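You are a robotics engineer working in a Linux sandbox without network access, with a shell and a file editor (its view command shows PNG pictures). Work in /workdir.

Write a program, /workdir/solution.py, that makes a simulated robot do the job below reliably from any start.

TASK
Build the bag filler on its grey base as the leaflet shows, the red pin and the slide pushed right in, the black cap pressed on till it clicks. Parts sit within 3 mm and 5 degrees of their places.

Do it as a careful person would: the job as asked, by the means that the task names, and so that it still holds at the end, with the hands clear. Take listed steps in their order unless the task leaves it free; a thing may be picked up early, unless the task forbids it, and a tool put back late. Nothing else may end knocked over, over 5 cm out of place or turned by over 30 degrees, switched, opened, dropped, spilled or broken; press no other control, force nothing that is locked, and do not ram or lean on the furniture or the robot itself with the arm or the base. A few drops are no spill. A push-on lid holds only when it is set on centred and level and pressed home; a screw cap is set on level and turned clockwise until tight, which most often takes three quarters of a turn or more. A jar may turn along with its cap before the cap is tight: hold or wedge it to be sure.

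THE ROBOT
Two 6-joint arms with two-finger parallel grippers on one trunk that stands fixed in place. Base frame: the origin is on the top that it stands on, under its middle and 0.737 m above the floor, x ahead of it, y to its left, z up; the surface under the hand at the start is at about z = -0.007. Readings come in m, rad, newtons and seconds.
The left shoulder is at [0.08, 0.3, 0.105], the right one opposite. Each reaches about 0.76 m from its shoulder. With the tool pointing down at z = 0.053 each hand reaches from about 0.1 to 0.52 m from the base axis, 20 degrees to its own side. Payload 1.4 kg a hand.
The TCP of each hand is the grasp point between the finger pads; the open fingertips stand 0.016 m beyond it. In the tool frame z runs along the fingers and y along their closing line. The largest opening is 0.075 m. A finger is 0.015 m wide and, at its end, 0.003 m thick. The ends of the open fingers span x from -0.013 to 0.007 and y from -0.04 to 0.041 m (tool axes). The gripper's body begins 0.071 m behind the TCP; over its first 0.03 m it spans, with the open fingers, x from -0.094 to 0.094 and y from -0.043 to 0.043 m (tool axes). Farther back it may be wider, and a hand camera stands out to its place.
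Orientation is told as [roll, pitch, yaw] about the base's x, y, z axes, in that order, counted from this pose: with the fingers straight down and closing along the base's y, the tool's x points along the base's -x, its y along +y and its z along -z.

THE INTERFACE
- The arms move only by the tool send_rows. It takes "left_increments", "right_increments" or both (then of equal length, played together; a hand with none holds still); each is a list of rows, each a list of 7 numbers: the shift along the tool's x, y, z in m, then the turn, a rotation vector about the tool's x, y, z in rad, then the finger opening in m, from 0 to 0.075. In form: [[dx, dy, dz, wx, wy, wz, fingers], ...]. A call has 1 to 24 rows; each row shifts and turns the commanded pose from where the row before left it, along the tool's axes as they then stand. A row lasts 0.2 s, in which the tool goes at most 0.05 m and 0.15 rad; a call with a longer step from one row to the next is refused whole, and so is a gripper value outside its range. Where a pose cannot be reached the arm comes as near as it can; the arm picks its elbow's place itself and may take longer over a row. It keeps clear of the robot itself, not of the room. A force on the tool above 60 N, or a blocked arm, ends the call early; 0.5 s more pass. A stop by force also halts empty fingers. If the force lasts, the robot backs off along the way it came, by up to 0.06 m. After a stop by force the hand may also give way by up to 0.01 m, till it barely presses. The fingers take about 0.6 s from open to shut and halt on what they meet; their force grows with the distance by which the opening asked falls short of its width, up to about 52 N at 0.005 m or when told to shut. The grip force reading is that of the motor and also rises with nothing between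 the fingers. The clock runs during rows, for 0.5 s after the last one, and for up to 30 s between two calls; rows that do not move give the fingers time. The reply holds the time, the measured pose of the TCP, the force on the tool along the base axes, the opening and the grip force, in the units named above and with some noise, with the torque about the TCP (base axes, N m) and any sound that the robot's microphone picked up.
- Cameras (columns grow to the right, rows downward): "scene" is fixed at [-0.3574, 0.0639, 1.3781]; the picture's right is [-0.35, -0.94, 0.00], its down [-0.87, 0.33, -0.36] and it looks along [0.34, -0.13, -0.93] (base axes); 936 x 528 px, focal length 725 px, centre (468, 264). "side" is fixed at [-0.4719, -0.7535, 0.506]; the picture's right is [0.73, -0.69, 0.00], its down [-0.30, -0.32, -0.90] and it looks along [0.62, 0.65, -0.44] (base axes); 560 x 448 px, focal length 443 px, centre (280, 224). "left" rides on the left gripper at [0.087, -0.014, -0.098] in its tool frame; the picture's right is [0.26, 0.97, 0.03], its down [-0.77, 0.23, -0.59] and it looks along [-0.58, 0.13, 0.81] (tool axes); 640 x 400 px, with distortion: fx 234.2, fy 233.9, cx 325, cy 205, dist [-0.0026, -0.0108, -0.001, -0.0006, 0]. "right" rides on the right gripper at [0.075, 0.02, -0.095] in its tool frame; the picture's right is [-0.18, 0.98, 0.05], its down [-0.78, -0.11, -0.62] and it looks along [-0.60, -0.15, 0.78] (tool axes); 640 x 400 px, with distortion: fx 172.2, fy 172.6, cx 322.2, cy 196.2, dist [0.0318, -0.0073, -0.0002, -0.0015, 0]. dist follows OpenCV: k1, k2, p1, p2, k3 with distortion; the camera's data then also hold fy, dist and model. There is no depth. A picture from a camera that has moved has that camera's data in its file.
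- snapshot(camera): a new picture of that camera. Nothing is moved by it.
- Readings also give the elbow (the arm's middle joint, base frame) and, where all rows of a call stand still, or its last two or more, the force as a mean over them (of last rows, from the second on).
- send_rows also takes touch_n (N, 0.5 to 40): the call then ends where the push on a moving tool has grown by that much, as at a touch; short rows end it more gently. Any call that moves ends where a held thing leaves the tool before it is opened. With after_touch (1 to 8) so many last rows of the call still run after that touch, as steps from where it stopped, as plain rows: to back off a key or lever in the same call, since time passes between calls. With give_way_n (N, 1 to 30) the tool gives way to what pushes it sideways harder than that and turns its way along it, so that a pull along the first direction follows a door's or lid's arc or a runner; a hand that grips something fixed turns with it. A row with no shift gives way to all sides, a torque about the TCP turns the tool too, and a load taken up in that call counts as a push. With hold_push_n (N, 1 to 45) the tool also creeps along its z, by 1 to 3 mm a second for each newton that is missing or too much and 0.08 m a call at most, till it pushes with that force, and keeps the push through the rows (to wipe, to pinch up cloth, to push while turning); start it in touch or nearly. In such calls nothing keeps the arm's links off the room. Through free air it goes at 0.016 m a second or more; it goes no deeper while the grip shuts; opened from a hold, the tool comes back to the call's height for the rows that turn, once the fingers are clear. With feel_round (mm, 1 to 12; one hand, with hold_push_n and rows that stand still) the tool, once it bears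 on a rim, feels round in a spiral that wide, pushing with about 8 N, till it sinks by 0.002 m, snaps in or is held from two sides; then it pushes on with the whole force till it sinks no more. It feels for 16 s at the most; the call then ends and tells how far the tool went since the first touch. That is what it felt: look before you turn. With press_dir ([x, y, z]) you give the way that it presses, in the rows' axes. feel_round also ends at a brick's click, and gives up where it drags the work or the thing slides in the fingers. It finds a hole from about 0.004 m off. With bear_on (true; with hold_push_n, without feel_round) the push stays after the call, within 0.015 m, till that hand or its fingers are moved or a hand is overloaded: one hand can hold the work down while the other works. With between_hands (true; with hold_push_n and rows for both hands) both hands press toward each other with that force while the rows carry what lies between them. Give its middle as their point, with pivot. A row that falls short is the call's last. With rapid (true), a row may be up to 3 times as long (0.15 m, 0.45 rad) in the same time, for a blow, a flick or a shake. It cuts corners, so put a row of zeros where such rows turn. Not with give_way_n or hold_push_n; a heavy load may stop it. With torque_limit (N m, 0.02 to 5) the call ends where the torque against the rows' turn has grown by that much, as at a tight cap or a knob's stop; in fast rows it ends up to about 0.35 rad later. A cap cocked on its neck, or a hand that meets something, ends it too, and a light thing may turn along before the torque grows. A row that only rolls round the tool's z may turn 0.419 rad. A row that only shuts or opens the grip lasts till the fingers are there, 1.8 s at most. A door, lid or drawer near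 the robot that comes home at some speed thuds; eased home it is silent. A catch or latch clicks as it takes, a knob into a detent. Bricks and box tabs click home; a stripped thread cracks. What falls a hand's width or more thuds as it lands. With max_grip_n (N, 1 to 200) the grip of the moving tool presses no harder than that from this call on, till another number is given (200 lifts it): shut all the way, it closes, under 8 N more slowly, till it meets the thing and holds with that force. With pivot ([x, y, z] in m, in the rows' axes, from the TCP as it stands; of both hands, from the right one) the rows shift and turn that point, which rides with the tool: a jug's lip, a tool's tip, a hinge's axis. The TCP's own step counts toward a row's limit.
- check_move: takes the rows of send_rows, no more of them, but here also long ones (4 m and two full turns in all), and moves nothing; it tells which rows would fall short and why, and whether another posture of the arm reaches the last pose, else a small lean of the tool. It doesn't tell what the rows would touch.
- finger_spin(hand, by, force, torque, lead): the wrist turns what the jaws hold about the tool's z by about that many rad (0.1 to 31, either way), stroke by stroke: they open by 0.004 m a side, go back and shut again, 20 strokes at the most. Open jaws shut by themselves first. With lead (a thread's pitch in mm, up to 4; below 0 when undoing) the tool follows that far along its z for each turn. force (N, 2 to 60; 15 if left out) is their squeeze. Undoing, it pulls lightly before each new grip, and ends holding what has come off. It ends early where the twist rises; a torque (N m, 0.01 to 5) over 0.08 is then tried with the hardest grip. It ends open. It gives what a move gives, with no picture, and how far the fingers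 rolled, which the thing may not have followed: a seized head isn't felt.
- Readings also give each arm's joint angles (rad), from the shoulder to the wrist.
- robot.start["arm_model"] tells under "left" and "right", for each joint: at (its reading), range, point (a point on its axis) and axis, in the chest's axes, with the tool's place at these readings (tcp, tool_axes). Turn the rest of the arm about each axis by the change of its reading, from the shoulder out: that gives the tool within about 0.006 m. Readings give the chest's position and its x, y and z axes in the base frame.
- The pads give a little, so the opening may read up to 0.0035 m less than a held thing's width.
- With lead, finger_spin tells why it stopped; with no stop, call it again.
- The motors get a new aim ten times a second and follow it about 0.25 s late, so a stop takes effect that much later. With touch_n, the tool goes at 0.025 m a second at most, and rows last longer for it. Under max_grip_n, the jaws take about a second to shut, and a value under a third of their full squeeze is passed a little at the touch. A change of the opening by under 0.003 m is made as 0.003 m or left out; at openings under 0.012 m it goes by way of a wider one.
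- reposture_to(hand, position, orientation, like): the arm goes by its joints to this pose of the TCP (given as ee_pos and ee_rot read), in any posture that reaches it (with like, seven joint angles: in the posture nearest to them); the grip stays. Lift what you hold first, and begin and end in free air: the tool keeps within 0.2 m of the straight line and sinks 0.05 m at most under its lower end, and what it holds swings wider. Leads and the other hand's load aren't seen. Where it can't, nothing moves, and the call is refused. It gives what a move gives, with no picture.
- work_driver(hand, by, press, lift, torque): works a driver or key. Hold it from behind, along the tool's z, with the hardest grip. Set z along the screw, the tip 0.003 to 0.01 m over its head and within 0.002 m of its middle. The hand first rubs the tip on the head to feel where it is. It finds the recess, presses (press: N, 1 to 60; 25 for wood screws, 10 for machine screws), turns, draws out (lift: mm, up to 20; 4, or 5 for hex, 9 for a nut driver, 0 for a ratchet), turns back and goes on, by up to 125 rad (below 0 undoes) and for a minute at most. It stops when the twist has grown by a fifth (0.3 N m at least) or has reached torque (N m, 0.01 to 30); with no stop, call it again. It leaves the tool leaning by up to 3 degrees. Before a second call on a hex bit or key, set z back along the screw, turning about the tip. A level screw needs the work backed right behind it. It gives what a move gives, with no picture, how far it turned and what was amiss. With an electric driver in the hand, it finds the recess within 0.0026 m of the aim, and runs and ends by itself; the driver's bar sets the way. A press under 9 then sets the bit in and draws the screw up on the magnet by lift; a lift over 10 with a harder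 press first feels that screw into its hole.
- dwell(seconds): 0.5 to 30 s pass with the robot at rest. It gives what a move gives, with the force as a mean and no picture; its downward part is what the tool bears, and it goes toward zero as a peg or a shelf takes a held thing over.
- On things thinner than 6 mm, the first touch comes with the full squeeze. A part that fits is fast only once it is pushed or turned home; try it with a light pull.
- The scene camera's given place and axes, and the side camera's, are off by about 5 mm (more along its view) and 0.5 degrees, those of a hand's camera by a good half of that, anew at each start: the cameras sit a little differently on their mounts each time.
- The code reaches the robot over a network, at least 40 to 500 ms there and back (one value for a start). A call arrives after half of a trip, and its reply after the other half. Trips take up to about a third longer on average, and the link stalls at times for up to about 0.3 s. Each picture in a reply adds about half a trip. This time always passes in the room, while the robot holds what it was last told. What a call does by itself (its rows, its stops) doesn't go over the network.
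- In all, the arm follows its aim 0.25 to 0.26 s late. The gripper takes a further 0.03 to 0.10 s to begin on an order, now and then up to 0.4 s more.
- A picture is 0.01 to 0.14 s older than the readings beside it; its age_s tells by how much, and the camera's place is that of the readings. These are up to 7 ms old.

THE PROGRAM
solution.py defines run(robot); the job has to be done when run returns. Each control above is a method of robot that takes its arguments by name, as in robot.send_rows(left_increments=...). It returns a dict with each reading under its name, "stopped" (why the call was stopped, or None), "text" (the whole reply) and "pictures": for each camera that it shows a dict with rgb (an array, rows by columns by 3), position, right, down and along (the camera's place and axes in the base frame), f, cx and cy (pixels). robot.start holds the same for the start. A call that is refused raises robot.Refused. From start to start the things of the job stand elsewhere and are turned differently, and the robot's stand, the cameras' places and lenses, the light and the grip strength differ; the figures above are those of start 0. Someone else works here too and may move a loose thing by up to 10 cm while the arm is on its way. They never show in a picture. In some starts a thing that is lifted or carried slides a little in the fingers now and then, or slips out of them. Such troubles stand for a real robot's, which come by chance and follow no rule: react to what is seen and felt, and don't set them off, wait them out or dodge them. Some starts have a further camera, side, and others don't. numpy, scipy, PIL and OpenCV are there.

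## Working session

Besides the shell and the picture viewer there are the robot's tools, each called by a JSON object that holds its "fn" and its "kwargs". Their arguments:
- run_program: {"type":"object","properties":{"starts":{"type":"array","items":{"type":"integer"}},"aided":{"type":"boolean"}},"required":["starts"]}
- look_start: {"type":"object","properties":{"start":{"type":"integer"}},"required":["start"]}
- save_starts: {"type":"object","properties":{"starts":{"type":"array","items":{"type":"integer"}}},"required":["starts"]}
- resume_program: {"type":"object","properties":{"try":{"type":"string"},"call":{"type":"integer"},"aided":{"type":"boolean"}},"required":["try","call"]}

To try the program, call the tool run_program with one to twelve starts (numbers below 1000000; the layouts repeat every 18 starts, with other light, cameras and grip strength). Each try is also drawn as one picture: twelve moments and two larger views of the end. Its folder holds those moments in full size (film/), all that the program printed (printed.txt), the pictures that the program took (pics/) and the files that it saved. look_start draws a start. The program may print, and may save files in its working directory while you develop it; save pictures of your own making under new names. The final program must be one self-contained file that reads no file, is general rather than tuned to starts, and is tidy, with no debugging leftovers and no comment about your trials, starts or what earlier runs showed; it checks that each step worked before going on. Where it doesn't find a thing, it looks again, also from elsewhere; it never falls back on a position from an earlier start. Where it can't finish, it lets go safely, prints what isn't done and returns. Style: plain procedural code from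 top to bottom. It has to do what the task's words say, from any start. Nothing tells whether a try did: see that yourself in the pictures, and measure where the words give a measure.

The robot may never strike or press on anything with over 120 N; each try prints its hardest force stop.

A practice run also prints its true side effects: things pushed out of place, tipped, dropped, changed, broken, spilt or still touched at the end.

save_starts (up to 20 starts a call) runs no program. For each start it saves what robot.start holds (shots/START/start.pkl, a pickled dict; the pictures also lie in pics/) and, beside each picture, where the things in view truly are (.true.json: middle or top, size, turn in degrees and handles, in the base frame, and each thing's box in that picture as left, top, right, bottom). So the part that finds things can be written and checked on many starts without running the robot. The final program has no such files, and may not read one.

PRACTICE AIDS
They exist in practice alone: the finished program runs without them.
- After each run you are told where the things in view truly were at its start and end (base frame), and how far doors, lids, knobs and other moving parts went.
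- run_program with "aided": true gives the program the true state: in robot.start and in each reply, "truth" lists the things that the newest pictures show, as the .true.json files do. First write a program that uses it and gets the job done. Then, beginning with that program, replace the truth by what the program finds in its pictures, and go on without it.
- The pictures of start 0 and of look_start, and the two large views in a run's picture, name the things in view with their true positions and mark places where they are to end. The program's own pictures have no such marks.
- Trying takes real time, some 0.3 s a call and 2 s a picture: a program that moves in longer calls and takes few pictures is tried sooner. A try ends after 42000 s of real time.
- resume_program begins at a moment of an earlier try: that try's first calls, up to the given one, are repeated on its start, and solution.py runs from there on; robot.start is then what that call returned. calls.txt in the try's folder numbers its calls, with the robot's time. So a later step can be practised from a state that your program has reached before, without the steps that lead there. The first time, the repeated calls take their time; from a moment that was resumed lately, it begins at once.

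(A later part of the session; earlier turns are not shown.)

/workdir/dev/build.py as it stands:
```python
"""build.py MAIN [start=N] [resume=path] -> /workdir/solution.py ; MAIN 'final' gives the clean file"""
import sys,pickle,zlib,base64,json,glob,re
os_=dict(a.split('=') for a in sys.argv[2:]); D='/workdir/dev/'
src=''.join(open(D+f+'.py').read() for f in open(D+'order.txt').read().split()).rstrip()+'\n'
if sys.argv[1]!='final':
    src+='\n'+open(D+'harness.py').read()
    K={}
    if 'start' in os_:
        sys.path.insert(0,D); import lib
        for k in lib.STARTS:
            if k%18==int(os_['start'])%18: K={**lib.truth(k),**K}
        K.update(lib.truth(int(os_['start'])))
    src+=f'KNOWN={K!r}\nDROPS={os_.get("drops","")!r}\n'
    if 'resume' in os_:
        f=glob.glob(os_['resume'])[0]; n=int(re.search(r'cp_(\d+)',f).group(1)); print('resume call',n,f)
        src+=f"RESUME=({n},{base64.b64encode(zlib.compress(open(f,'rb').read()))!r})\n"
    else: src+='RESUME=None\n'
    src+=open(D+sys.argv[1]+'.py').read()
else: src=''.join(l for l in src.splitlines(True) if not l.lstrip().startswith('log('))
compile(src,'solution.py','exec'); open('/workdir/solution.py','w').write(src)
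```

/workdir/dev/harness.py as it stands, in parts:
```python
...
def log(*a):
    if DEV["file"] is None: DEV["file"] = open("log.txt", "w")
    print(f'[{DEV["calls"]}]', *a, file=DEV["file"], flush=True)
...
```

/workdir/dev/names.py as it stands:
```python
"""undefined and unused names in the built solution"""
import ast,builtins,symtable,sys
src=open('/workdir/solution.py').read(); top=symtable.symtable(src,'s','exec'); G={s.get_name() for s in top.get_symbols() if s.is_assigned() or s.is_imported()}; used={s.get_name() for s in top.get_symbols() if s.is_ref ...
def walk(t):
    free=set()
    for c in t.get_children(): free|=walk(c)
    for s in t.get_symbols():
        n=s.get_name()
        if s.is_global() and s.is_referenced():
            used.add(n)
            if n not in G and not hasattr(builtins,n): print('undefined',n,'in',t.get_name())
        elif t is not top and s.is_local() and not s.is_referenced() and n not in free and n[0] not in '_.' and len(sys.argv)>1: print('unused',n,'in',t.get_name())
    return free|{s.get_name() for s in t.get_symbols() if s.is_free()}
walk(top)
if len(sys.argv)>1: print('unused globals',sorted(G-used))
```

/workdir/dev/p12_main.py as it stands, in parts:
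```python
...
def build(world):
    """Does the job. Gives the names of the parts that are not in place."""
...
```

```bash
cd /workdir/dev; cat p10_find.py p10b_survey.py
```

```text
# ---------------------------------------------------------------- finding things anywhere on the table
# A colour is a range of three logarithms, taken against the table: brightness, red over green and blue over green.

GREY = [(-0.15, 0.12), (-0.12, 0.25)]
PATCHES = {
    "leaflet": ((0, -22, 132), 160, [(-9, 9)] + GREY),
    "hopper": ((0, 0, 60), 35, [(-0.9, 9), (0.45, 9), (-9, -0.3)]),
    "lid": ((0, 0, 8), 42, [(0.3, 9)] + GREY),
    "board": ((0, 0, 8), 135, [(-0.7, 9), (0.1, 0.4), (-0.8, -0.2)]),
    "base": ((0, 0, 11), 70, [(-1.3, 0.1), (-0.15, 0), (0.13, 0.3)]),
    "spout": ((0, 0, 40), 22, [(-0.9, 9), (-0.05, 0.45), (-9, -0.7)]),
    "slide": ((0, 5, 15), 35, [(0.25, 9)] + GREY),
    "head": ((70, 0, 35), 35, [(-2, 9), (-9, -0.45), (-0.2, 0.4)]),
    "pin": ((0, 0, 7.5), 7, [(-0.9, 9), (0.6, 9), (-0.4, 0.6)]),
    "cap": ((0, 0, 8), 11, [(-9, -0.55)] + GREY),
    "dish": ((0, 0, 10), 40, [(-0.7, 9)] + GREY),
    "cover": ((0, 0, 8), 28, [(-9, 9)] + GREY),
    "column": ((0, 0, 104), 13, [(-9, -0.45)] + GREY),
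}
SURE = {"leaflet": 0.27, "board": 0.3, "pin": 0.3, "column": 0.4, "head": 0.42, "spout": 0.42}
ALIKE_UPSIDE_DOWN = ("dish", "cap")
CRADLED = shift(-0.0705, -0.126, 0.024) @ turn(0, -np.pi / 2)
CELL = 0.005
TOP = np.stack(np.meshgrid(np.arange(-27, 135) * CELL, np.arange(-141, 177) * CELL, 0, indexing="ij"), -1)[:, :, 0]


def prepared(world, view):
    """The view with its camera's pose, what may block it, the table's colour and its edges.

    None where it shows too little of the table, or where it is not yet known well which way the camera looked."""
    then = {**world, "read": view["read"]}
    view = {**view, "eye": where(then, view["camera"]), "things": blockers(then, view)}
    table = apply(where(world, "table"), TOP[27:125:3, 60:300 if known(world, "leaflet") else 225:3].reshape(-1, 3))
    pixels = project(view, apply(inv(view["eye"]), table))
    seen = in_picture(view, pixels) & unhidden(view["eye"][:3, 3], table, view["things"] + surroundings(world)[-2:-1])
    swivel = influence(then, view["camera"])[3:]
    if seen.sum() < 10 or np.trace(swivel @ world["cov"] @ swivel.T) > np.radians(2) ** 2:
        return None
    return {**view, "table tone": np.median(sample(view["tone"], pixels[None, seen])[0], 0),
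            "directions": edge_directions(view["tone"], 0.4)}


def usable(world, views):
    return [view for view in (prepared(world, view) for view in views) if view]


def clarity(view, points):
    """The pixels of the points, and how clearly the view shows them, from 0 to 1."""
    eye = view["eye"][:3, 3]
    pixels = project(view, apply(inv(view["eye"]), points))
    seen = in_picture(view, pixels)
    seen[seen] = unhidden(eye, points[seen], view["things"])
    return pixels, seen * np.minimum(view["f"][0] * 2 * MM / np.linalg.norm(points - eye, axis=1), 1) ** 2


def likeness(view, name, pixels):
    """How much the pixels have the colour of the thing's patch, from 0 to 1."""
    logs = 2 * np.log(np.maximum(sample(view["tone"], pixels), 1) / view["table tone"])
    colours = np.dstack([logs.max(2), logs[..., 0] - logs[..., 1], logs[..., 2] - logs[..., 1]])
    low, high = np.array(PATCHES[name][2]).T
    return np.exp(-(((colours - np.clip(colours, low, high)) / [0.17, 0.09, 0.09]) ** 2).sum(-1))


def nearness(world, name, points):
    """A weight that is less for points far from where the thing has fallen, if it has."""
    if name not in world["fallen"]:
        return 1.0
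    return 0.5 + 0.5 * np.exp(-(np.linalg.norm(points[..., :2] - world["fallen"][name], axis=-1) / 0.22) ** 4)


def likely_tiles(world, name, views, height, width):
    """Middles of squares at this height where the views show the thing's colour and bent edges, the best first."""
    points = apply(where(world, "table"), TOP.reshape(-1, 3) + UP * (height + 3 * MM))
    coarse, size, sums = points.reshape(TOP.shape)[1::3, 1::3], PATCHES[name][1] * MM / CELL, 0
    plumb = points.reshape(TOP.shape)[:, :, None] - np.linspace(0, height - 2 * MM, 3)[:, None] * UP
    open_table = gaps(surroundings(world, ["board", "base"])[:-1], plumb, 0.0, 0.01) > 6 * MM
    for view in views:
        pixels = project(view, apply(inv(view["eye"]), points)).reshape(TOP.shape[:2] + (2,))
        weights = clarity(view, coarse.reshape(-1, 3))[1].reshape(coarse.shape[:2]).repeat(3, 0).repeat(3, 1)
        weights = weights / (1 if view["camera"] != "scene camera" else 3)
        unexplained = open_table & (cv2.erode(weights, np.ones((5, 5))) > 0)
        length = np.hypot(*cv2.split(view["directions"]))[..., None]
        strong = blurred(np.dstack([view["directions"], length]) * length ** 2, 1.2)
        edges = blurred(sample(strong, pixels) * unexplained[..., None], 0.8 * size)
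        bent = edges[..., 2] - np.linalg.norm(edges[..., :2], axis=2)
        sums = sums + np.dstack([likeness(view, name, pixels) * weights, bent * weights, weights])
    inner, outer = (means[..., :2] / (means[..., 2:] + 0.1) for means in (blurred(sums, 0.5 * size), blurred(sums, 1.3 * size)))
    heat = ((inner[..., 0] - 0.6 * outer[..., 0]) * np.tanh(inner[..., 1] / 0.08) * open_table).ravel() * nearness(world, name, points)
    for other, furthest in (("base", 0.75), ("board", 0.95)):
        if known(world, other):
            heat = heat * (1 - (np.linalg.norm(points - where(world, other)[:3, 3], axis=1) / furthest) ** 4).clip(0)
    points = points[np.argsort(-heat)[:(heat > max(0.01, 0.2 * heat.max())).sum()]]
    tiles = np.c_[np.round(points[:, :2] / width) * width, points[:, 2] - 3 * MM]
    return tiles[np.sort(np.unique(tiles.round(3), axis=0, return_index=True)[1])]


def best_views(views, point, radius):
    """The clearest view of the scene camera and the clearest of the hands' for a thing there, each with its weight."""
    around = point + 0.012 * UP + np.vstack([np.zeros(3), about_z(6)[:, :3, 0] * 0.7 * radius])
    rated = sorted([(clarity(view, around)[1].mean(), view) for view in views], key=lambda pair: -pair[0])
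    scene, hands = ([pair for pair in rated if (pair[1]["camera"] == "scene camera") == kind] for kind in (True, False))
    return [pair for pair in scene[:1] + hands[:2] if pair[0] > max(0.1, 0.4 * rated[0][0])]


def rough_poses(world, name, rated, rest, spot, step):
    """Poses near the spot in which the thing's edges run most like those in the views, each with its score."""
    body, patch = BODY[name], np.array(PATCHES[name][0]) * MM
    moves = np.stack(np.meshgrid(*[np.arange(-8, 9) * step] * 2, 0), -1).reshape(-1, 3)
    moves[:, 2] = top_under(world, spot + moves) * (name in PARTS)
    alike = symmetry(name) if abs(rest[2, 2]) > 0.99 else 1
    headings = np.arange(-2, -1.1, 0.05) if name == "leaflet" else np.arange(0, 6.28 / alike, 0.3 if alike > 4 else 0.1)
    poses = shift(spot) @ turn(2, headings) @ shift(-apply(rest, patch)) @ rest
    scores = np.zeros((len(poses), len(moves)))
    for weight, view in rated:
        to_camera = inv(view["eye"]).astype(np.float32)
        blur = min(8.0, 0.55 * step * view["f"][0] / np.linalg.norm(apply(to_camera, spot)))
        directions = blurred(view["directions"], blur) * np.hypot(1, blur / 1.6)
        ray = unit(spot - view["eye"][:3, 3])
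        things = [(other, pose) for other, pose in view["things"] if other["radius"] + 1.5 * body["radius"]
                  > np.linalg.norm(np.cross(ray, apply(pose, other["middle"]) - spot))] * int(body["radius"] > 0.09)
        for i, pose in enumerate(poses):
            edges = visible_edges(view, view["eye"], body, pose, [(body, pose)] + things, 120)
            if len(edges[0]) > 11:
                moved = apply(to_camera @ pose, edges[0]) + (moves @ to_camera[:3, :3].T)[:, None]
                normals = edge_pixels(view, view["eye"], pose, *edges)[1]
                scores[i] += weight * edge_agreement(directions, project(view, moved), normals)
    best = scores.max(1) / sum(weight for weight, _ in rated)
    tops = np.flatnonzero((best >= np.roll(best, 1)) & (best >= np.roll(best, -1)) & (best > 0.8 * best.max()))
    return [(best[i], shift(moves[scores[i].argmax()]) @ poses[i]) for i in tops[np.argsort(-best[tops])][:3]]


def evidence(name, rated, pose):
    """How well the edges in the views agree with the thing's, and how well its colour does; 1 leaves little doubt."""
    body, (patch, radius, _) = BODY[name], PATCHES[name]
    inside = apply(pose, body["inside"][np.linalg.norm(body["inside"] / MM - patch, axis=1) < 1.2 * radius][:60])
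    moves = np.stack(np.meshgrid(*[np.arange(-3, 4)] * 2), -1).reshape(-1, 1, 2)
    ratings = np.zeros((len(rated), 2))
    for i, (_, view) in enumerate(rated):
        things = [thing for thing in view["things"] if thing[0] is not body]
        edges = visible_edges(view, view["eye"], body, pose, [(body, pose)] + things)
        if len(edges[0]) > 11:
            pixels, normals, _ = edge_pixels(view, view["eye"], pose, *edges)
            agreement = edge_agreement(view["directions"], pixels + moves, normals) - 1.6 / np.sqrt(len(normals))
            pixels, weights = clarity({**view, "things": things}, inside)
            colours = likeness(view, name, pixels[None] + moves[agreement.argmax()])[0]
            ratings[i] = agreement.max(), colours @ weights / (weights.sum() + 1e-6)
    edges, colour = np.average(ratings, 0, [weight for weight, _ in rated])
    colour = (colour + ratings[:, 1].max()) / 2
    return edges / (0.85 + 0.45 / len(rated)) / SURE.get(name, 0.5), min(1.0, colour + 0.4)


def try_pose(world, name, rated, pose, slack):
    """Fits the thing to the views from this pose. Gives how well it agrees with them, and the world with that fit.

    The base's own edges and grey may pass for a shiny part, so a fit of one there counts for less."""
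    trial, body = at_readings(world, rated[0][1]["read"]), BODY[name]
    tilt = 12 if name in world["fallen"] else {"head": 7, "pin": 3, "column": 1}.get(name, 0.3) + 4 * (abs(pose[2, 2]) < 0.99)
    believe(trial, name, "table", inv(where(world, "table")) @ pose, spread(300, 300, 0.5 * tilt, 0, 0, 0))
    doubt(trial, name, spread(0, 0, 0, tilt, tilt, 3), apply(trial["value"][name], body["middle"]))
    relative = influence(trial, name) - influence(trial, rated[0][1]["camera"])
    learn(trial, moving(relative, apply(pose, body["middle"]))[:2], np.zeros(2), [slack] * 2)
    if not recognise(trial, [view for _, view in rated], [name]):
        return 0.0, world
    on_base = name in SHINY and top_under(trial, where(trial, name)[None, :3, 3])[0] > 10 * MM
    return np.prod(evidence(name, rated, where(trial, name))) * (0.5 if on_base else 1), at_readings(trial, world["read"])


def top_under(world, points):
    """The height over the table of the board or the base under each point; 0 where there is neither."""
    heights = np.zeros(len(points))
    for name, height in (("base", 12 * MM), ("board", 8 * MM)):
        if known(world, name):
            heights[distance(BODY[name], apply(inv(where(world, name)), points) * [1, 1, 0] + 4 * MM * UP) < 0] = height
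    return heights


def loose_parts(world):
    return [name for name in PARTS if world["parent"][name] == "table" and known(world, name)]


def vacant(world, name, pose, slack):
    """Whether the thing could lie in this pose: neither sunk in another one nor within the bore of a loose part."""
    others, middle = placed(world, ["board"]) * (name != "board") + STAND, apply(pose, BODY[name]["middle"])
    bores = [where(world, other)[:3, 3] for other in loose_parts(world) if other in ("spout", "slide", "cover", "hopper")]
    return (gaps(others, apply(pose, BODY[name]["inside"][:600]), 0.0) > -slack
            and all(np.linalg.norm((bore - middle)[:2]) > 0.015 for bore in bores))


def find(world, name, views, enough=0.4, rounds=5):
    """Searches the views for a thing whose place is not known. Gives how well it agrees with them; 0 if not found."""
    body, views = BODY[name], usable(world, views)
    patch, step = np.array(PATCHES[name][0]) * MM, np.clip(body["radius"] / 14, 2.5 * MM, 0.01)
    searches, best = [], (enough, None)
    if name == "pin" and known(world, "board"):
        pose = where(world, "board") @ CRADLED
        rated = best_views(views, pose[:3, 3], body["radius"])
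        if rated and evidence(name, rated, pose)[1] > 0.8:
            believe(world, name, "board", CRADLED, spread(2, 3, 1, 2, 1, 4))
            attach(world, name, "table")
            return 0.9
    for unusual, rest in enumerate(rest_poses(name) if views else []):
        tiles = likely_tiles(world, name, views, apply(rest, patch)[2], 16 * step)
        tumbled = name in world["fallen"] and name not in ALIKE_UPSIDE_DOWN
        later, trust = (0, 1.0) if not unusual else (0.5, 0.92) if tumbled else (3.5, 0.75)
        searches += [(i + later, trust, rest, tiles[8 * i:8 * i + 8]) for i in range(2 if unusual else rounds)]
    for order, trust, rest, tiles in sorted(searches, key=lambda search: search[0]):
        if order >= rounds or best[0] > (1 - 0.04 * order if trust > 0.9 else 0.6):
            continue
        guesses = []
        for spot in tiles:
            rated = best_views(views, spot, body["radius"])
            for score, pose in rough_poses(world, name, rated, rest, spot, step) if rated else []:
                if vacant(world, name, pose, step + 2 * MM):
                    guesses.append((trust * score / SURE.get(name, 0.5) * evidence(name, rated, pose)[1], pose))
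        for score, pose in sorted(guesses, key=lambda guess: -guess[0])[:4]:
            rated = best_views(views, apply(pose, patch), body["radius"])
            if rated and score > 0.2 + 0.6 * best[0]:
                quality, fitted = try_pose(world, name, rated, pose, 0.5 * step + 2 * MM)
                best = max(best, (trust * quality * nearness(world, name, pose[:3, 3]), fitted), key=lambda result: result[0])
    world.update(best[1] or {})
    return best[0] if best[1] else 0.0


# ---------------------------------------------------------------- keeping track of where things are

OVERHEAD = [(0, 0, 1), (-1, 0, 1)]
SWINGS = [(0, 0), (-0.75, -0.65), (-1.5, -1.3)], [(0.7, 0.75), (1.35, 1.5)]


def look_over(world, name):
    """A close picture of the thing where it is believed to be, or None; and whether it shows the thing."""
    view = look_at(world, HANDS, outline_of(world, name), OVERHEAD[name == "column":], 0.17 + BODY[name]["radius"] / 2)
    names = world["built"] if name == "base" else [name]
    slack = spread(6, 6, 3, 8, 8, 5) if name in world["fallen"] else spread(6, 6, 1, 1, 1, 5)
    if not view or not recognise(world, [view], names, [unsure(world, name, slack)]) or name in PARTS and sunk(world, name):
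        return view, False
    clear = prepared(world, view)
    return view, not clear or evidence(name, [(1.0, clear)], where(world, name))[0] > 0.45


def next_spot(world, name, views, last, looked):
    """Where to look for a lost thing: by turns where little is seen near its last place, and where it seems to be."""
    views = usable(world, views)
    if len(looked) % 2 and views:
        spots = likely_tiles(world, name, views, PATCHES[name][0][2] * MM, 0.04)
    else:
        spots = apply(where(world, "table"), TOP[::6, ::6].reshape(-1, 3) + 0.015 * UP)
        spots = spots[gaps(surroundings(world, ["board", "base"])[:-1], spots[:, None], 0.0) > 0.01]
        seen = np.minimum(sum(clarity(view, spots)[1] for view in views), 1)
        spots = spots[np.argsort(0.07 * len(looked) * seen + np.linalg.norm(spots - last, axis=1))]
    return next((spot for spot in spots if all(np.linalg.norm((spot - other)[:2]) > 0.07 for other in looked)), last)


def locate(world, name, views=()):
    """Makes sure by a close look of where the thing is, and searches for it if it is not there. Tells whether it is found."""
    views, looked, last = list(views), [], where(world, name)[:3, 3] * [1, 1, 0]
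    for _ in range(14):
        if known(world, name):
            view, there = look_over(world, name)
            if there:
                world["doubtful"].discard(name)
                return True
            forget(world, name)
        else:
            looked.append(next_spot(world, name, views, last, looked))
            view = look_at(world, HANDS, looked[-1] + 0.03 * about_z(6)[:, :3, 0], OVERHEAD, 0.26)
        views += [view] * bool(view) + [see(world, "scene")]
        world["doubtful"].add(name)
        if find(world, name, views) > 0.9:
            world["doubtful"].discard(name)
    return False


def look_round(world, swings):
    """Pictures from high over the table, with the arms swung in turn. The left one minds a wall not yet seen."""
    views = []
    for pair in swings:
        for hand, swing in zip(HANDS, pair):
            joints = LOOKOUT + np.eye(6)[0] * (min(swing, 0) if hand == "left" and not known(world, "leaflet") else swing)
            if room(world, hand, joints[None], carried_by(world, hand, 0.075), surroundings(world))[0] < 0.025:
                joints = LOOKOUT
            if travel(world, hand, joints):
                views.append(see(world, hand))
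        views.append(see(world, "scene"))
    return views


def survey(world):
    """Finds all things, and the arms' errors with them. Gives the names of the parts that are not found."""
    for hand in HANDS:
        fit_fingers(world, {**view_of(world["robot"].start["pictures"][hand]), "camera": hand + " camera"}, hand)
    views = [see(world, "scene")]
    for hand in HANDS:
        rise(world, hand)
    for swings, enough in zip(SWINGS, (0.9, 0.6)):
        fresh = look_round(world, swings)
        views += fresh
        for name in ("hopper", "spout", "head", "lid"):
            if not known(world, name) and find(world, name, views, 0.8, 2):
                world["doubtful"].discard(name)
        for view in fresh:
            if view["camera"] != "scene camera" and placed(world):
                recognise(world, [view], [name for name in BODY if known(world, name)])
        for name in ("board", "leaflet"):
            if not known(world, name):
                find(world, name, views, enough)
    for name in ("base", "hopper", "spout", "head", "lid", "slide", "cover", "dish", "column", "cap", "pin"):
        if not known(world, name) and find(world, name, views) > 0.85 and name != "column":
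            world["doubtful"].discard(name)
    doubtful = sorted(world["doubtful"], key=lambda name: -BODY[name]["corners"][:, 2].max())
    missing = [name for name in doubtful if not locate(world, name, views)]
    world["rightmost"] = min([pose[1, 3] for _, pose in placed(world)], default=0.0)
    for hand in HANDS if known(world, "base") else ():
        park(world, OTHER[hand])
        for side in ((0, HANDS[hand], 1.5), (-1, 0, 0.8)):
            view = look_at(world, [hand], outline_of(world, "base"), [side], 0.24)
            if view and not see_work(world, view) and not locate(world, "base"):
                return missing + ["base"]
    return missing


def check_table(world):
    """Looks from afar whether the work and the loose parts still lie where they did, and finds those that don't."""
    views = usable(world, [see(world, "scene")])
    for name in ["base"] + loose_parts(world):
        pose = where(world, name)
        rated = best_views([{**view, "things": [thing for thing in view["things"] if thing[0] is not BODY[name]]} for view in views],
                           apply(pose, BODY[name]["middle"]), BODY[name]["radius"])
        if rated and rated[0][0] > 0.6 and evidence(name, rated, pose)[0] < 0.25:
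            locate(world, name)


def find_hole(world):
    """Turns the column's frame so that its cross hole runs along y, as close looks show. Tells whether they do."""
    near = np.stack(np.meshgrid([-1.5, 0, 1.5], 0, np.arange(-3, 3.1, 1.5)), -1).reshape(-1, 1, 3)
    darkness = np.full(2, np.nan)
    for rising in (0.6, 0.9, 0.4, 0.7):
        pose = where(world, "column")
        headings = np.pi / 4 + np.arange(4) * np.pi / 2 if np.isnan(darkness).sum() != 1 else np.pi * (np.isnan(darkness[0]) / 2 + np.arange(2))
        sides = (pose @ turn(2, headings))[:, :3, 0] + 0.7 * rising * UP
        view = look_at(world, HANDS, apply(pose, [(0, 0, 0.022), (0, 0, 0.04)]), sides, 0.15)
        if not view or not recognise(world, [view], ["column"]):
            continue
        camera = where(world, view["camera"])
        for i, face in enumerate(where(world, "column") @ about_z(4)):
            mouth = apply(face, [(0, 0.012, 0.022)])
            if unit(camera[:3, 3] - mouth) @ face[:3, 1] > 0.35 and unhidden(camera[:3, 3], mouth, blockers(world, view)):
                inner, outer = (np.log(sample(view["tone"], project(view, apply(inv(camera) @ face, points * MM))).mean(2))
                                for points in (ring((0, 10, 22), radius, 1)[0] + near for radius in (1.7, 6)))
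                darkness[i % 2] = np.fmax(darkness[i % 2], (np.quantile(outer, 0.25, axis=1) - inner.mean(1)).max())
        across = np.diff(np.nan_to_num(darkness, nan=0.05))[0]
        if abs(across) > 0.07:
            world["value"]["column"] = world["value"]["column"] @ turn(2, np.pi / 2 * (across > 0))
            return True
    return False
```

```bash
cd /workdir/dev
python3 build.py m6; python3 names.py
```

```text
undefined lead in state
```

{"fn": "run_program", "kwargs": {"starts": [207,209,210,211,212,213,214,215,216], "aided": true}}

```text
start 207: the program ran to its end; ended at 1243 s after 504 calls; force stops 0; side effects: none; picture: runs/039_start207/film.png
truly, at the start (base frame, m): filler base middle [0.245, 0.31, 0.023], turned -91.0 degrees; spill dish middle [0.191, 0.123, 0.003], turned -74.0 degrees; filler column middle [0.312, 0.617, 0.085], turned -105.0 degrees; red locking pin middle [0.166, 0.627, 0.017], turned -95.0 degrees; filler head middle [0.289, 0.447, 0.033], turned 72.0 degrees; bag spout middle [0.075, 0.124, 0.02], turned 120.0 degrees; portion slide middle [0.174, 0.016, 0.014], turned -90.0 degrees; slide cover middle [0.381, 0.373, 0.004], turned -179.0 degrees; cracker hopper middle [0.405, -0.044, 0.035], turned -154.0 degrees; hopper lid middle [0.372, 0.16, 0.007], turned 68.0 degrees; column cap middle [0.068, 0.511, 0.0], turned -91.0 degrees; black arm grip middle [0.402, -0.205, 0.001], turned -91.0 degrees; filler leaflet middle [0.537, 0.387, 0.125], turned -88.0 degrees; heating element middle [0.387, -0.423, 0.015], turned -98.0 degrees; element board middle [0.387, -0.423, 0.005], turned -98.0 degrees; brass terminal nut middle [0.268, -0.265, -0.001], turned -134.0 degrees
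truly, at the end (base frame, m): filler base middle [0.245, 0.31, 0.023], turned -91.0 degrees; spill dish middle [0.203, 0.292, 0.015], turned 89.0 degrees; filler column middle [0.28, 0.364, 0.089], turned -91.0 degrees; filler head middle [0.251, 0.318, 0.121], turned -91.0 degrees; bag spout middle [0.203, 0.291, 0.089], turned -166.0 degrees; portion slide middle [0.286, 0.288, 0.142], turned -91.0 degrees; slide cover middle [0.279, 0.288, 0.154], turned 89.0 degrees; cracker hopper middle [0.278, 0.286, 0.191], turned -110.0 degrees; hopper lid middle [0.278, 0.285, 0.239], turned 68.0 degrees; column cap middle [0.28, 0.363, 0.172], turned 164.0 degrees
the bag filler is built

start 209: the program ran to its end; ended at 541 s after 228 calls; force stops 0; side effects: none; picture: runs/039_start209/film.png
truly, at the start (base frame, m): filler base middle [0.291, -0.073, 0.022], turned 86.0 degrees; spill dish middle [0.445, -0.011, 0.002], turned -96.0 degrees; filler column middle [0.125, 0.133, 0.008], turned -149.0 degrees; red locking pin middle [0.236, 0.289, 0.016], turned -91.0 degrees; filler head middle [0.478, 0.421, 0.021], turned -108.0 degrees; bag spout middle [0.433, -0.311, 0.019], turned -109.0 degrees; portion slide middle [0.258, -0.374, 0.013], turned -98.0 degrees; slide cover middle [0.155, -0.203, 0.003], turned -107.0 degrees; cracker hopper middle [0.575, -0.302, 0.034], turned -92.0 degrees; hopper lid middle [0.44, -0.194, 0.006], turned -75.0 degrees; column cap middle [0.069, 0.166, -0.001], turned -155.0 degrees; filler parts board middle [0.335, 0.218, 0.007], turned -91.0 degrees; insulating bar middle [0.329, -0.51, -0.002], turned 2.0 degrees; black arm grip middle [0.539, -0.552, 0.001], turned -126.0 degrees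; jaw cover middle [0.351, -0.592, -0.003], turned 13.0 degrees; filler leaflet middle [0.615, 0.023, 0.125], turned -90.0 degrees
truly, at the end (base frame, m): filler base middle [0.29, -0.072, 0.022], turned 85.0 degrees; spill dish middle [0.333, -0.056, 0.014], turned -95.0 degrees; filler column middle [0.251, -0.124, 0.088], turned -95.0 degrees; red locking pin middle [0.332, 0.529, 0.001], turned 64.0 degrees; filler head middle [0.478, 0.421, 0.021], turned -108.0 degrees; bag spout middle [0.433, -0.311, 0.019], turned -109.0 degrees; portion slide middle [0.258, -0.374, 0.013], turned -98.0 degrees; slide cover middle [0.155, -0.203, 0.003], turned -107.0 degrees; cracker hopper middle [0.575, -0.302, 0.034], turned -92.0 degrees; hopper lid middle [0.44, -0.194, 0.006], turned -75.0 degrees; column cap middle [0.011, 0.142, -0.001], turned -151.0 degrees
not in place: pin, head, cap, spout, slide, cover, hopper, lid

start 210: the program ran to its end; ended at 1190 s after 528 calls; force stops 0; side effects: none; picture: runs/039_start210/film.png
truly, at the start (base frame, m): filler base middle [0.31, 0.108, 0.024], turned -83.0 degrees; spill dish middle [0.126, -0.007, 0.004], turned -95.0 degrees; filler column middle [0.436, 0.44, 0.086], turned 95.0 degrees; red locking pin middle [0.268, 0.435, 0.018], turned -91.0 degrees; filler head middle [0.325, 0.379, 0.034], turned -108.0 degrees; bag spout middle [0.321, -0.107, 0.021], turned 75.0 degrees; portion slide middle [0.14, -0.167, 0.015], turned -126.0 degrees; slide cover middle [0.456, 0.108, 0.005], turned 2.0 degrees; cracker hopper middle [0.529, -0.219, 0.036], turned 81.0 degrees; hopper lid middle [0.452, -0.089, 0.008], turned -100.0 degrees; column cap middle [0.176,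 0.187, 0.001], turned 59.0 degrees; filler parts board middle [0.366, 0.364, 0.009], turned -91.0 degrees; insulating bar middle [0.297, -0.36, 0.0], turned -5.0 degrees; black arm grip middle [0.435, -0.467, 0.002], turned -36.0 degrees; jaw cover middle [0.255, -0.43, -0.001], turned -15.0 degrees; brass terminal nut middle [0.302, -0.501, 0.0], turned -116.0 degrees
truly, at the end (base frame, m): filler base middle [0.318, 0.114, 0.024], turned -87.0 degrees; spill dish middle [0.276, 0.091, 0.016], turned -86.0 degrees; filler column middle [0.349, 0.171, 0.09], turned 93.0 degrees; red locking pin middle [0.343, 0.171, 0.028], turned -98.0 degrees; filler head middle [0.324, 0.123, 0.123], turned -87.0 degrees; bag spout middle [0.278, 0.091, 0.091], turned 138.0 degrees; portion slide middle [0.36, 0.095, 0.143], turned -87.0 degrees; slide cover middle [0.353, 0.094, 0.155], turned -87.0 degrees; cracker hopper middle [0.353, 0.094, 0.192], turned 110.0 degrees; hopper lid middle [0.353, 0.093, 0.241], turned -147.0 degrees; column cap middle [0.349, 0.17, 0.173], turned 153.0 degrees
the lid has slipped out of the fingers
the bag filler is built

start 211: the program ran to its end; ended at 1041 s after 495 calls; force stops 0; side effects: none; picture: runs/039_start211/film.png
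truly, at the start (base frame, m): filler base middle [0.335, 0.063, 0.027], turned -99.0 degrees; spill dish middle [0.175, 0.0, 0.007], turned -167.0 degrees; filler column middle [0.521, 0.19, 0.089], turned 78.0 degrees; red locking pin middle [0.316, 0.369, 0.021], turned -96.0 degrees; filler head middle [0.454, 0.506, 0.026], turned -156.0 degrees; bag spout middle [0.111, 0.087, 0.024], turned 155.0 degrees; portion slide middle [0.228, -0.16, 0.018], turned -170.0 degrees; slide cover middle [0.47, 0.022, 0.008], turned 65.0 degrees; cracker hopper middle [0.387, -0.236, 0.039], turned 92.0 degrees; hopper lid middle [0.373, -0.097, 0.011], turned -100.0 degrees; column cap middle [0.196, 0.222, 0.004], turned -77.0 degrees; filler parts board middle [0.407, 0.289, 0.012], turned -96.0 degrees; insulating bar middle [0.277, -0.377, 0.003], turned -6.0 degrees; black arm grip middle [0.436, -0.506, 0.006], turned -115.0 degrees; jaw cover middle [0.252, -0.456, 0.003], turned -9.0 degrees; brass terminal nut middle [0.136, -0.486, 0.004], turned -90.0 degrees
truly, at the end (base frame, m): filler base middle [0.335, 0.063, 0.027], turned -99.0 degrees; spill dish middle [0.289, 0.051, 0.019], turned 81.0 degrees; filler column middle [0.378, 0.111, 0.093], turned 81.0 degrees; red locking pin middle [0.372, 0.112, 0.031], turned -100.0 degrees; filler head middle [0.343, 0.069, 0.126], turned -99.0 degrees; bag spout middle [0.29, 0.049, 0.094], turned -140.0 degrees; portion slide middle [0.372, 0.035, 0.147], turned -99.0 degrees; slide cover middle [0.365, 0.035, 0.159], turned 81.0 degrees; cracker hopper middle [0.365, 0.034, 0.196], turned 128.0 degrees; hopper lid middle [0.365, 0.032, 0.245], turned -78.0 degrees; column cap middle [0.378, 0.11, 0.176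], turned -101.0 degrees
the bag filler is built

start 212: the program ran to its end; ended at 1626 s after 669 calls; force stops 0; side effects: none; picture: runs/039_start212/film.png
truly, at the start (base frame, m): filler base middle [0.319, 0.174, 0.024], turned -99.0 degrees; spill dish middle [0.232, -0.017, 0.004], turned -124.0 degrees; filler column middle [0.457, 0.6, 0.078], turned 94.0 degrees; red locking pin middle [0.278, 0.478, 0.018], turned -94.0 degrees; filler head middle [0.435, 0.421, 0.034], turned 46.0 degrees; bag spout middle [0.151, 0.05, 0.021], turned 90.0 degrees; portion slide middle [0.159, -0.189, 0.015], turned 82.0 degrees; slide cover middle [0.465, 0.177, 0.005], turned -98.0 degrees; cracker hopper middle [0.415, -0.219, 0.036], turned -62.0 degrees; hopper lid middle [0.366, -0.077, 0.008], turned -100.0 degrees; column cap middle [0.171, 0.423, 0.001], turned -8.0 degrees; insulating bar middle [0.256, -0.329, 0.0], turned -8.0 degrees; black arm grip middle [0.455, -0.434, 0.003], turned -112.0 degrees; brass terminal nut middle [0.265, -0.473, 0.001], turned -73.0 degrees; jaw cover middle [0.21, -0.413, 0.0], turned 17.0 degrees; filler parts board middle [0.372, 0.401, 0.009], turned -94.0 degrees
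truly, at the end (base frame, m): filler base middle [0.319, 0.174, 0.024], turned -99.0 degrees; spill dish middle [0.274, 0.161, 0.016], turned -99.0 degrees; filler column middle [0.362, 0.223, 0.09], turned 81.0 degrees; red locking pin middle [0.356, 0.225, 0.028], turned -98.0 degrees; filler head middle [0.327, 0.181, 0.123], turned -99.0 degrees; bag spout middle [0.274, 0.161, 0.091], turned 156.0 degrees; portion slide middle [0.356, 0.146, 0.143], turned -99.0 degrees; slide cover middle [0.349, 0.147, 0.155], turned 81.0 degrees; cracker hopper middle [0.348, 0.146, 0.192], turned -9.0 degrees; hopper lid middle [0.349, 0.145, 0.241], turned -63.0 degrees; column cap middle [0.361, 0.222, 0.173], turned -108.0 degrees
the cover has slipped out of the fingers
the bag filler is built

start 213: the program ran to its end; ended at 689 s after 273 calls; force stops 0; side effects: none; picture: runs/039_start213/film.png
truly, at the start (base frame, m): filler base middle [0.304, 0.033, 0.025], turned -173.0 degrees; spill dish middle [0.46, 0.066, 0.005], turned -84.0 degrees; filler column middle [0.558, 0.34, 0.079], turned -141.0 degrees; red locking pin middle [0.165, 0.334, 0.019], turned -74.0 degrees; filler head middle [0.271, 0.296, 0.035], turned -88.0 degrees; bag spout middle [0.34, -0.089, 0.022], turned 28.0 degrees; portion slide middle [0.332, -0.286, 0.016], turned -173.0 degrees; slide cover middle [0.157, -0.129, 0.006], turned -168.0 degrees; cracker hopper middle [0.585, -0.199, 0.037], turned -168.0 degrees; hopper lid middle [0.467, -0.097, 0.009], turned -77.0 degrees; column cap middle [0.089, 0.14, 0.002], turned -2.0 degrees; insulating bar middle [0.373, -0.394, 0.001], turned 41.0 degrees; filler parts board middle [0.279,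 0.293, 0.01], turned -74.0 degrees; black arm grip middle [0.556, -0.372, 0.004], turned -40.0 degrees; jaw cover middle [0.411, -0.479, 0.0], turned 12.0 degrees; brass terminal nut middle [0.453, -0.547, 0.002], turned -119.0 degrees
truly, at the end (base frame, m): filler base middle [0.304, 0.033, 0.025], turned -173.0 degrees; spill dish middle [0.279, 0.072, 0.017], turned 8.0 degrees; filler column middle [0.363, 0.005, 0.091], turned -173.0 degrees; red locking pin middle [0.186, 0.511, 0.004], turned -99.0 degrees; filler head middle [0.143, 0.028, 0.024], turned -180.0 degrees; bag spout middle [0.34, -0.089, 0.022], turned 28.0 degrees; portion slide middle [0.332, -0.286, 0.016], turned -173.0 degrees; slide cover middle [0.157, -0.129, 0.006], turned -168.0 degrees; cracker hopper middle [0.585, -0.199, 0.037], turned -168.0 degrees; hopper lid middle [0.467, -0.097, 0.009], turned -77.0 degrees; column cap middle [0.089, 0.14, 0.002], turned -2.0 degrees
not in place: pin, head, cap, spout, slide, cover, hopper, lid

start 214: the program ran to its end; ended at 1324 s after 553 calls; force stops 0; side effects: none; picture: runs/039_start214/film.png
truly, at the start (base frame, m): filler base middle [0.328, 0.112, 0.026], turned -100.0 degrees; spill dish middle [0.161, 0.004, 0.006], turned 35.0 degrees; filler column middle [0.384, 0.537, 0.08], turned -139.0 degrees; red locking pin middle [0.316, 0.431, 0.02], turned -94.0 degrees; filler head middle [0.393, 0.345, 0.036], turned -100.0 degrees; bag spout middle [0.28, -0.079, 0.023], turned 8.0 degrees; portion slide middle [0.283, -0.199, 0.017], turned 3.0 degrees; slide cover middle [0.471, 0.05, 0.007], turned -38.0 degrees; cracker hopper middle [0.499, -0.245, 0.038], turned -24.0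 degrees; hopper lid middle [0.439, -0.105, 0.01], turned -87.0 degrees; column cap middle [0.17, 0.247, 0.003], turned -33.0 degrees; filler parts board middle [0.41, 0.354, 0.011], turned -94.0 degrees; black arm grip middle [0.429, -0.39, 0.005], turned -112.0 degrees; insulating bar middle [0.279, -0.32, 0.002], turned -36.0 degrees; jaw cover middle [0.286, -0.422, 0.002], turned -15.0 degrees; brass terminal nut middle [0.301, -0.516, 0.003], turned -58.0 degrees
truly, at the end (base frame, m): filler base middle [0.328, 0.112, 0.026], turned -100.0 degrees; spill dish middle [0.282, 0.1, 0.018], turned 81.0 degrees; filler column middle [0.371, 0.16, 0.092], turned 80.0 degrees; red locking pin middle [0.366, 0.162, 0.03], turned -102.0 degrees; filler head middle [0.336, 0.119, 0.125], turned -100.0 degrees; bag spout middle [0.282, 0.1, 0.093], turned 56.0 degrees; portion slide middle [0.365, 0.085, 0.145], turned -100.0 degrees; slide cover middle [0.359, 0.086, 0.157], turned 81.0 degrees; cracker hopper middle [0.359, 0.085, 0.194], turned 23.0 degrees; hopper lid middle [0.359, 0.083, 0.243], turned -111.0 degrees; column cap middle [0.371, 0.159, 0.175], turned -58.0 degrees
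the slide has slipped out of the fingers
the bag filler is built

start 215: the program ran to its end; ended at 1757 s after 741 calls; force stops 0; side effects: none; picture: runs/039_start215/film.png
truly, at the start (base frame, m): filler base middle [0.32, 0.232, 0.024], turned -85.0 degrees; spill dish middle [0.13, 0.15, 0.004], turned 82.0 degrees; filler column middle [0.365, 0.39, 0.086], turned -146.0 degrees; red locking pin middle [0.256, 0.557, 0.018], turned -88.0 degrees; filler head middle [0.415, 0.596, 0.032], turned 102.0 degrees; bag spout middle [0.358, -0.031, 0.021], turned 23.0 degrees; portion slide middle [0.127, -0.011, 0.015], turned 140.0 degrees; slide cover middle [0.464, 0.232, 0.005], turned 15.0 degrees; cracker hopper middle [0.545, -0.065, 0.036], turned 164.0 degrees; hopper lid middle [0.455, 0.096, 0.008], turned -106.0 degrees; column cap middle [0.145, 0.41, 0.001], turned 69.0 degrees; jaw cover middle [0.341, -0.3, -0.001], turned 1.0 degrees; insulating bar middle [0.343, -0.214, 0.0], turned -7.0 degrees; black arm grip middle [0.511, -0.254, 0.002], turned -63.0 degrees; brass terminal nut middle [0.33, -0.407, 0.0], turned -78.0 degrees; brass terminal nut middle [0.234, -0.379, 0.0], turned -123.0 degrees
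truly, at the end (base frame, m): filler base middle [0.324, 0.235, 0.024], turned -86.0 degrees; spill dish middle [0.284, 0.213, 0.016], turned 94.0 degrees; filler column middle [0.356, 0.292, 0.09], turned -86.0 degrees; red locking pin middle [0.348, 0.353, 0.003], turned 66.0 degrees; filler head middle [0.331, 0.244, 0.123], turned -86.0 degrees; bag spout middle [0.283, 0.212, 0.091], turned 72.0 degrees; portion slide middle [0.367, 0.216, 0.143], turned -86.0 degrees; slide cover middle [0.36, 0.216, 0.155], turned -86.0 degrees; cracker hopper middle [0.359, 0.215, 0.192], turned 179.0 degrees; hopper lid middle [0.36, 0.214, 0.241], turned -132.0 degrees; column cap middle [0.356, 0.291, 0.173], turned -47.0 degrees
the pin has slipped out of the fingers
not in place: pin

start 216: the program ran to its end; ended at 1215 s after 540 calls; force stops 0; side effects: none; picture: runs/039_start216/film.png
truly, at the start (base frame, m): filler base middle [0.242, -0.124, 0.023], turned 76.0 degrees; spill dish middle [0.046, -0.147, 0.003], turned 15.0 degrees; filler column middle [0.049, 0.138, 0.077], turned -128.0 degrees; red locking pin middle [0.223, 0.253, 0.017], turned -96.0 degrees; filler head middle [0.339, 0.193, 0.033], turned 24.0 degrees; bag spout middle [-0.031, -0.45, 0.02], turned -32.0 degrees; portion slide middle [0.215, -0.292, 0.014], turned -145.0 degrees; slide cover middle [0.392, -0.024, 0.004], turned 1.0 degrees; cracker hopper middle [0.276, -0.45, 0.035], turned -26.0 degrees; hopper lid middle [0.335, -0.289, 0.007], turned -90.0 degrees; column cap middle [0.194, 0.131, 0.008], turned 12.0 degrees; filler parts board middle [0.313, 0.173, 0.008], turned -96.0 degrees; filler leaflet middle [0.541, -0.133, 0.126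], turned -95.0 degrees; insulating bar middle [0.206, -0.556, -0.001], turned -3.0 degrees; black arm grip middle [0.372, -0.63, 0.001], turned -97.0 degrees; jaw cover middle [0.187, -0.627, -0.002], turned -6.0 degrees
truly, at the end (base frame, m): filler base middle [0.241, -0.123, 0.023], turned 76.0 degrees; spill dish middle [0.288, -0.113, 0.015], turned 75.0 degrees; filler column middle [0.194, -0.167, 0.089], turned 76.0 degrees; filler head middle [0.233, -0.129, 0.122], turned 76.0 degrees; bag spout middle [0.288, -0.113, 0.09], turned 105.0 degrees; portion slide middle [0.206, -0.092, 0.142], turned 76.0 degrees; slide cover middle [0.213, -0.094, 0.154], turned 76.0 degrees; cracker hopper middle [0.214, -0.092, 0.191], turned 64.0 degrees; hopper lid middle [0.215, -0.091, 0.24], turned -44.0 degrees; column cap middle [0.195, -0.166, 0.172], turned 29.0 degrees
the bag filler is built
```

```bash
cd /workdir/dev; export OMP_NUM_THREADS=1 OPENBLAS_NUM_THREADS=1; python3 moves.py '039*' | cut -c1-600; ls ../runs/039_start209/cp* ../runs/039_start213/cp* ../runs/039_start215/cp* | xargs -n1 basename | tr '\n' ' '; echo; cat brief.sh; cat calls.py
```

```text
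039_start207 133-137(pin) head [2,1,50,0]; 137-139(pin) head [-2,-424,9,-102]; 139-141(pin) head [-4,5,-42,0]; 141-148(pin) head [6,0,-29,0]
039_start209 80-85(column) cap [-58,-24,0,4]
039_start210 165-167(pin) base [8,6,0,-4]; 378-383(cover) leaflet [3,0,0,0]
039_start211 137-141(pin) board [1,-10,0,-5]
039_start212 
039_start213 125-129(pin) head [-5,2,47,1]; 129-131(pin) head [-119,-272,2,-93]; 131-133(pin) head [0,5,-34,-1]; 133-140(pin) head [-4,-3,-26,1]; 169-174(pin) board [-1,4,0,-1]
039_start214 168-173(pin) head [3,0,0,1]; 219-225(head) board [3,1,0,1]
039_start215 323-332(pin) base [4,3,0,-1]
039_start216 174-178(pin) head [-1,-4,0,1]; 174-178(pin) cap [0,-5,0,1]; 174-178(pin) board [0,-4,0,0]
cp_0042_dish.pkl cp_0075_column.pkl cp_0112_pin.pkl cp_0228_end.pkl cp_0040_dish.pkl cp_0073_column.pkl cp_0112_pin.pkl cp_0273_end.pkl cp_0040_dish.pkl cp_0097_column.pkl cp_0165_pin.pkl cp_0335_head.pkl cp_0408_cap.pkl cp_0461_spout.pkl cp_0494_slide.pkl cp_0545_cover.pkl cp_0609_hopper.pkl cp_0645_lid.pkl cp_0741_end.pkl 
#!/bin/bash
# brief.sh RUNDIR : one line per part
grep -vE " see | touch| drag | erect| push |^\[[0-9]+\]     [0-9]|let go| hover" ../runs/$1/log.txt | awk '/checkpoint dish/{f=1} f' | sed -E 's/ \[[-0-9. ]+\]//g; s/([0-9]\.[0-9])[0-9]+/\1/g; s/ +/ /g; s/send_rows \{\} //; s/hand out of reach, approached as far as the arm can: row [0-9]+ //; s/ spots 0//; s/ cost//; s/; short by.*//' | cut -c1-90 | awk '/checkpoint/{printf "\n%s %s: ", $1, $4; next} {printf "%s; ", $0}'; echo
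from lib import *
r_,a,b=sys.argv[1],int(sys.argv[2]),int(sys.argv[3])
np.set_printoptions(formatter={'float':lambda x:f'{x:.1f}'})
for n,name,kw,r in pickle.load(open(run_dir(r_)+'/log.pkl','rb')):
    if a<=n<=b:
        if name=='snapshot': print(n,'snap',kw['camera']); continue
        h='left' if 'left_increments' in kw else 'right'; rows=np.array(kw[h+'_increments'])
        print(n,h[0],len(rows),'jaw %.1f>%.1f'%(rows[-1,6]*1e3,r[h+'_opening']*1e3),np.array(r[h+'_ee_pos'])*1e3,np.degrees(r[h+'_ee_rot']),'F',np.array(r[h+'_wrist_force']),'j',np.degrees(joints_for(ROOT[h],read_pose(r,h))).round().astype(int),r['stopped'] or '')
```

```bash
cd /workdir/runs; awk -F'[][]' '$2>=112 && $2<=175' 039_start209/log.txt | grep -v "base+" | cut -c1-150 | head -50; echo; awk -F'[][]' '$2>=140 && $2<=215' 039_start213/log.txt | grep -v "base+" | cut -c1-150 | head -50
```

```text
[112]  see l111,r112 column 85/72 85/73 85/72 moved [-0.4 0.2 0.3 0.1 -0.1 0.1] err [-1.7 0.5 -0.7] yaw 0.3 tilt 0.7/0
[112] let go True [0.0 -0.0 0.4 0.1 0.0 -0.4] 0.21676737078028113
[112] let go True [0.0 -0.0 0.4 0.1 0.0 -0.4] 0.21676737078028113
[112] == checkpoint pin 573s
[115]  see l115 pin 75 75 moved [0.1 0.3 0.3 0.0 0.7 -0.2] err [2.1 1.9 -1.4] yaw 0.2 tilt 91.0/90
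[115] pin right cost 3.8 spots 0 [-3.0 -0.0 11.4] [0.0 1.0 -0.1] [1.0 0.0 0.0]
[122]  see r122 pin 75 75 moved [-2.5 1.1 -0.1 -0.0 -1.3 0.0] err [-0.4 3.0 -0.8] yaw 0.6 tilt 89.7/90
[124]  see r124 pin 72 75 moved [-0.8 0.9 -0.3 -0.0 -0.2 -0.1] err [-1.1 3.8 -1.0] yaw 0.7 tilt 89.5/90
[125]     send_rows {} right hand out of reach, approached as far as the arm can: row 3 (row 3: the arm would meet the other arm; short by 0.007 m and
[130]  see l130 pin 62 72 moved [3.0 1.1 -0.7 -0.0 0.3 1.5] err [1.9 3.6 -1.9] yaw 1.9 tilt 89.8/90
[130] pin right cost 5.0 spots 0 [-0.0 27.0 8.0] [0.0 1.0 -0.0] [0.0 -0.0 -1.0]
[135]  see r135 pin 77 76 moved [-1.2 0.8 0.4 -0.0 0.9 -0.1] err [0.6 4.4 -1.9] yaw 0.7 tilt 90.7/90
[137]  see r137 pin 77 78 moved [-0.2 0.9 -0.1 -0.0 0.2 -0.1] err [0.4 5.2 -2.1] yaw 0.2 tilt 91.0/90
[141]  see r141 pin 74 75 46 32 moved [0.1 -1.2 1.2 -0.0 -0.2 0.0] err [0.8 4.6 -0.6] yaw 0.3 tilt 90.8/90
[144]  see r144 pin 62 70 72 66 moved [1.7 3.6 -13.5 2.6 0.0 0.4] err [3.5 2.5 -20.0] yaw 40.3 tilt 97.8/83
[149]  see l149,r147 pin 34/69 58/63 33/65 33/51 moved [0.0 -2.1 11.9 4.4 0.6 -0.1] err [-1.1 1.3 -7.9] yaw -13.5 tilt 88.0/91
[153]  unsteady [-0.9 -48.6 -1.4 -0.1 0.3 -0.3]
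[161]  see l161,r159 pin 59/59 79/60 50/60 59/61 moved [-0.1 -2.4 6.7 -0.1 0.8 0.1] err [-1.0 -0.1 -0.5] yaw 2.2 tilt 89.0/89
[165]  unsteady [2.8 -55.8 14.5 -0.4 -0.4 0.2]
[166] grip won't do True
[166] set down
[170]  see r170 pin 70 72 44 20 moved [-0.2 0.5 -0.1 -0.4 -0.5 0.1] err [-1.0 1.1 1.0] yaw 4.1 tilt 87.0/94
[172]  see r172 pin 76 77 56 38 moved [-0.3 0.9 -0.1 -0.1 0.0 -0.0] err [0.0 1.8 1.6] yaw 0.3 tilt 89.5/91

[140]  clings? [20.9 23.5] 71.23636337443175
[143]  see l143 head 74 75 moved [0.9 0.7 -0.5 0.0 0.2 0.3] err [-2.2 0.7 1.8] yaw 0.1 tilt 14.0/15
[146]  see l146 pin 74 68 moved [0.4 2.8 -0.3 -0.3 1.3 3.6] err [0.8 4.5 0.2] yaw -0.5 tilt 89.9/90
[146] pin right cost 9.6 spots 1 [-0.0 27.0 11.0] [0.0 1.0 -0.0] [0.0 -0.0 -1.0]
[152]  see r152 pin 78 79 moved [-1.8 -2.1 0.8 0.2 -0.6 -0.5] err [-0.9 2.2 1.4] yaw -0.2 tilt 89.3/90
[154]  see r154 pin 73 73 moved [-0.1 -0.4 0.1 0.0 -0.1 -0.1] err [-1.0 1.7 1.6] yaw -0.2 tilt 89.2/90
[155]     send_rows {} right hand out of reach, approached as far as the arm can: row 3 (row 3: the arm would meet the other arm; short by 0.009 m and
[162]  see r162 pin 65 68 moved [0.9 -0.3 -0.2 0.0 -0.1 0.3] err [-3.2 0.6 1.4] yaw 0.3 tilt 89.1/91
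[162] pin right cost 9.0 spots 1 [3.0 0.0 11.0] [0.0 1.0 -0.0] [-1.0 -0.0 -0.0]
[167]  see r167 pin 80 79 moved [0.2 -0.0 0.1 -0.0 0.1 0.0] err [-3.0 0.5 1.5] yaw 0.7 tilt 89.1/91
[169]  see r169 pin 73 73 moved [0.1 -0.2 0.1 0.0 0.0 0.0] err [-3.0 0.3 1.6] yaw 0.7 tilt 89.1/91
[174]  see r174 pin 0 0 0 0 NOT SEEN [0.0 0.0 0.0 0.0 0.0 0.0] err [-2.8 -4.6 3.9] yaw 1.7 tilt 89.2/91
[180]  clings? [31.8 36.9] 51.66421902107754
[184]  see r184 pin 52 56 moved [-1.4 0.5 -1.9 0.3 -0.9 -4.1] err [-22.2 -174.9 23.2] yaw 24.3 tilt 87.9/90
[185]  find pin 0.00 1s [137.4 330.7 -5004.8]
[188]  find pin 0.00 1s [137.4 330.7 -5004.8]
[191]  find pin 0.00 2s [137.4 330.7 -5004.8]
[194]  find pin 0.00 1s [137.4 330.7 -5004.8]
[198]  find pin 0.00 3s [137.4 330.7 -5004.8]
[202]  find pin 0.00 5s [137.4 330.7 -5004.8]
[205]  find pin 0.00 5s [137.4 330.7 -5004.8]
[208]  find pin 0.00 2s [137.4 330.7 -5004.8]
[211]  find pin 0.00 3s [137.4 330.7 -5004.8]
[215]  find pin 0.00 3s [137.4 330.7 -5004.8]
```

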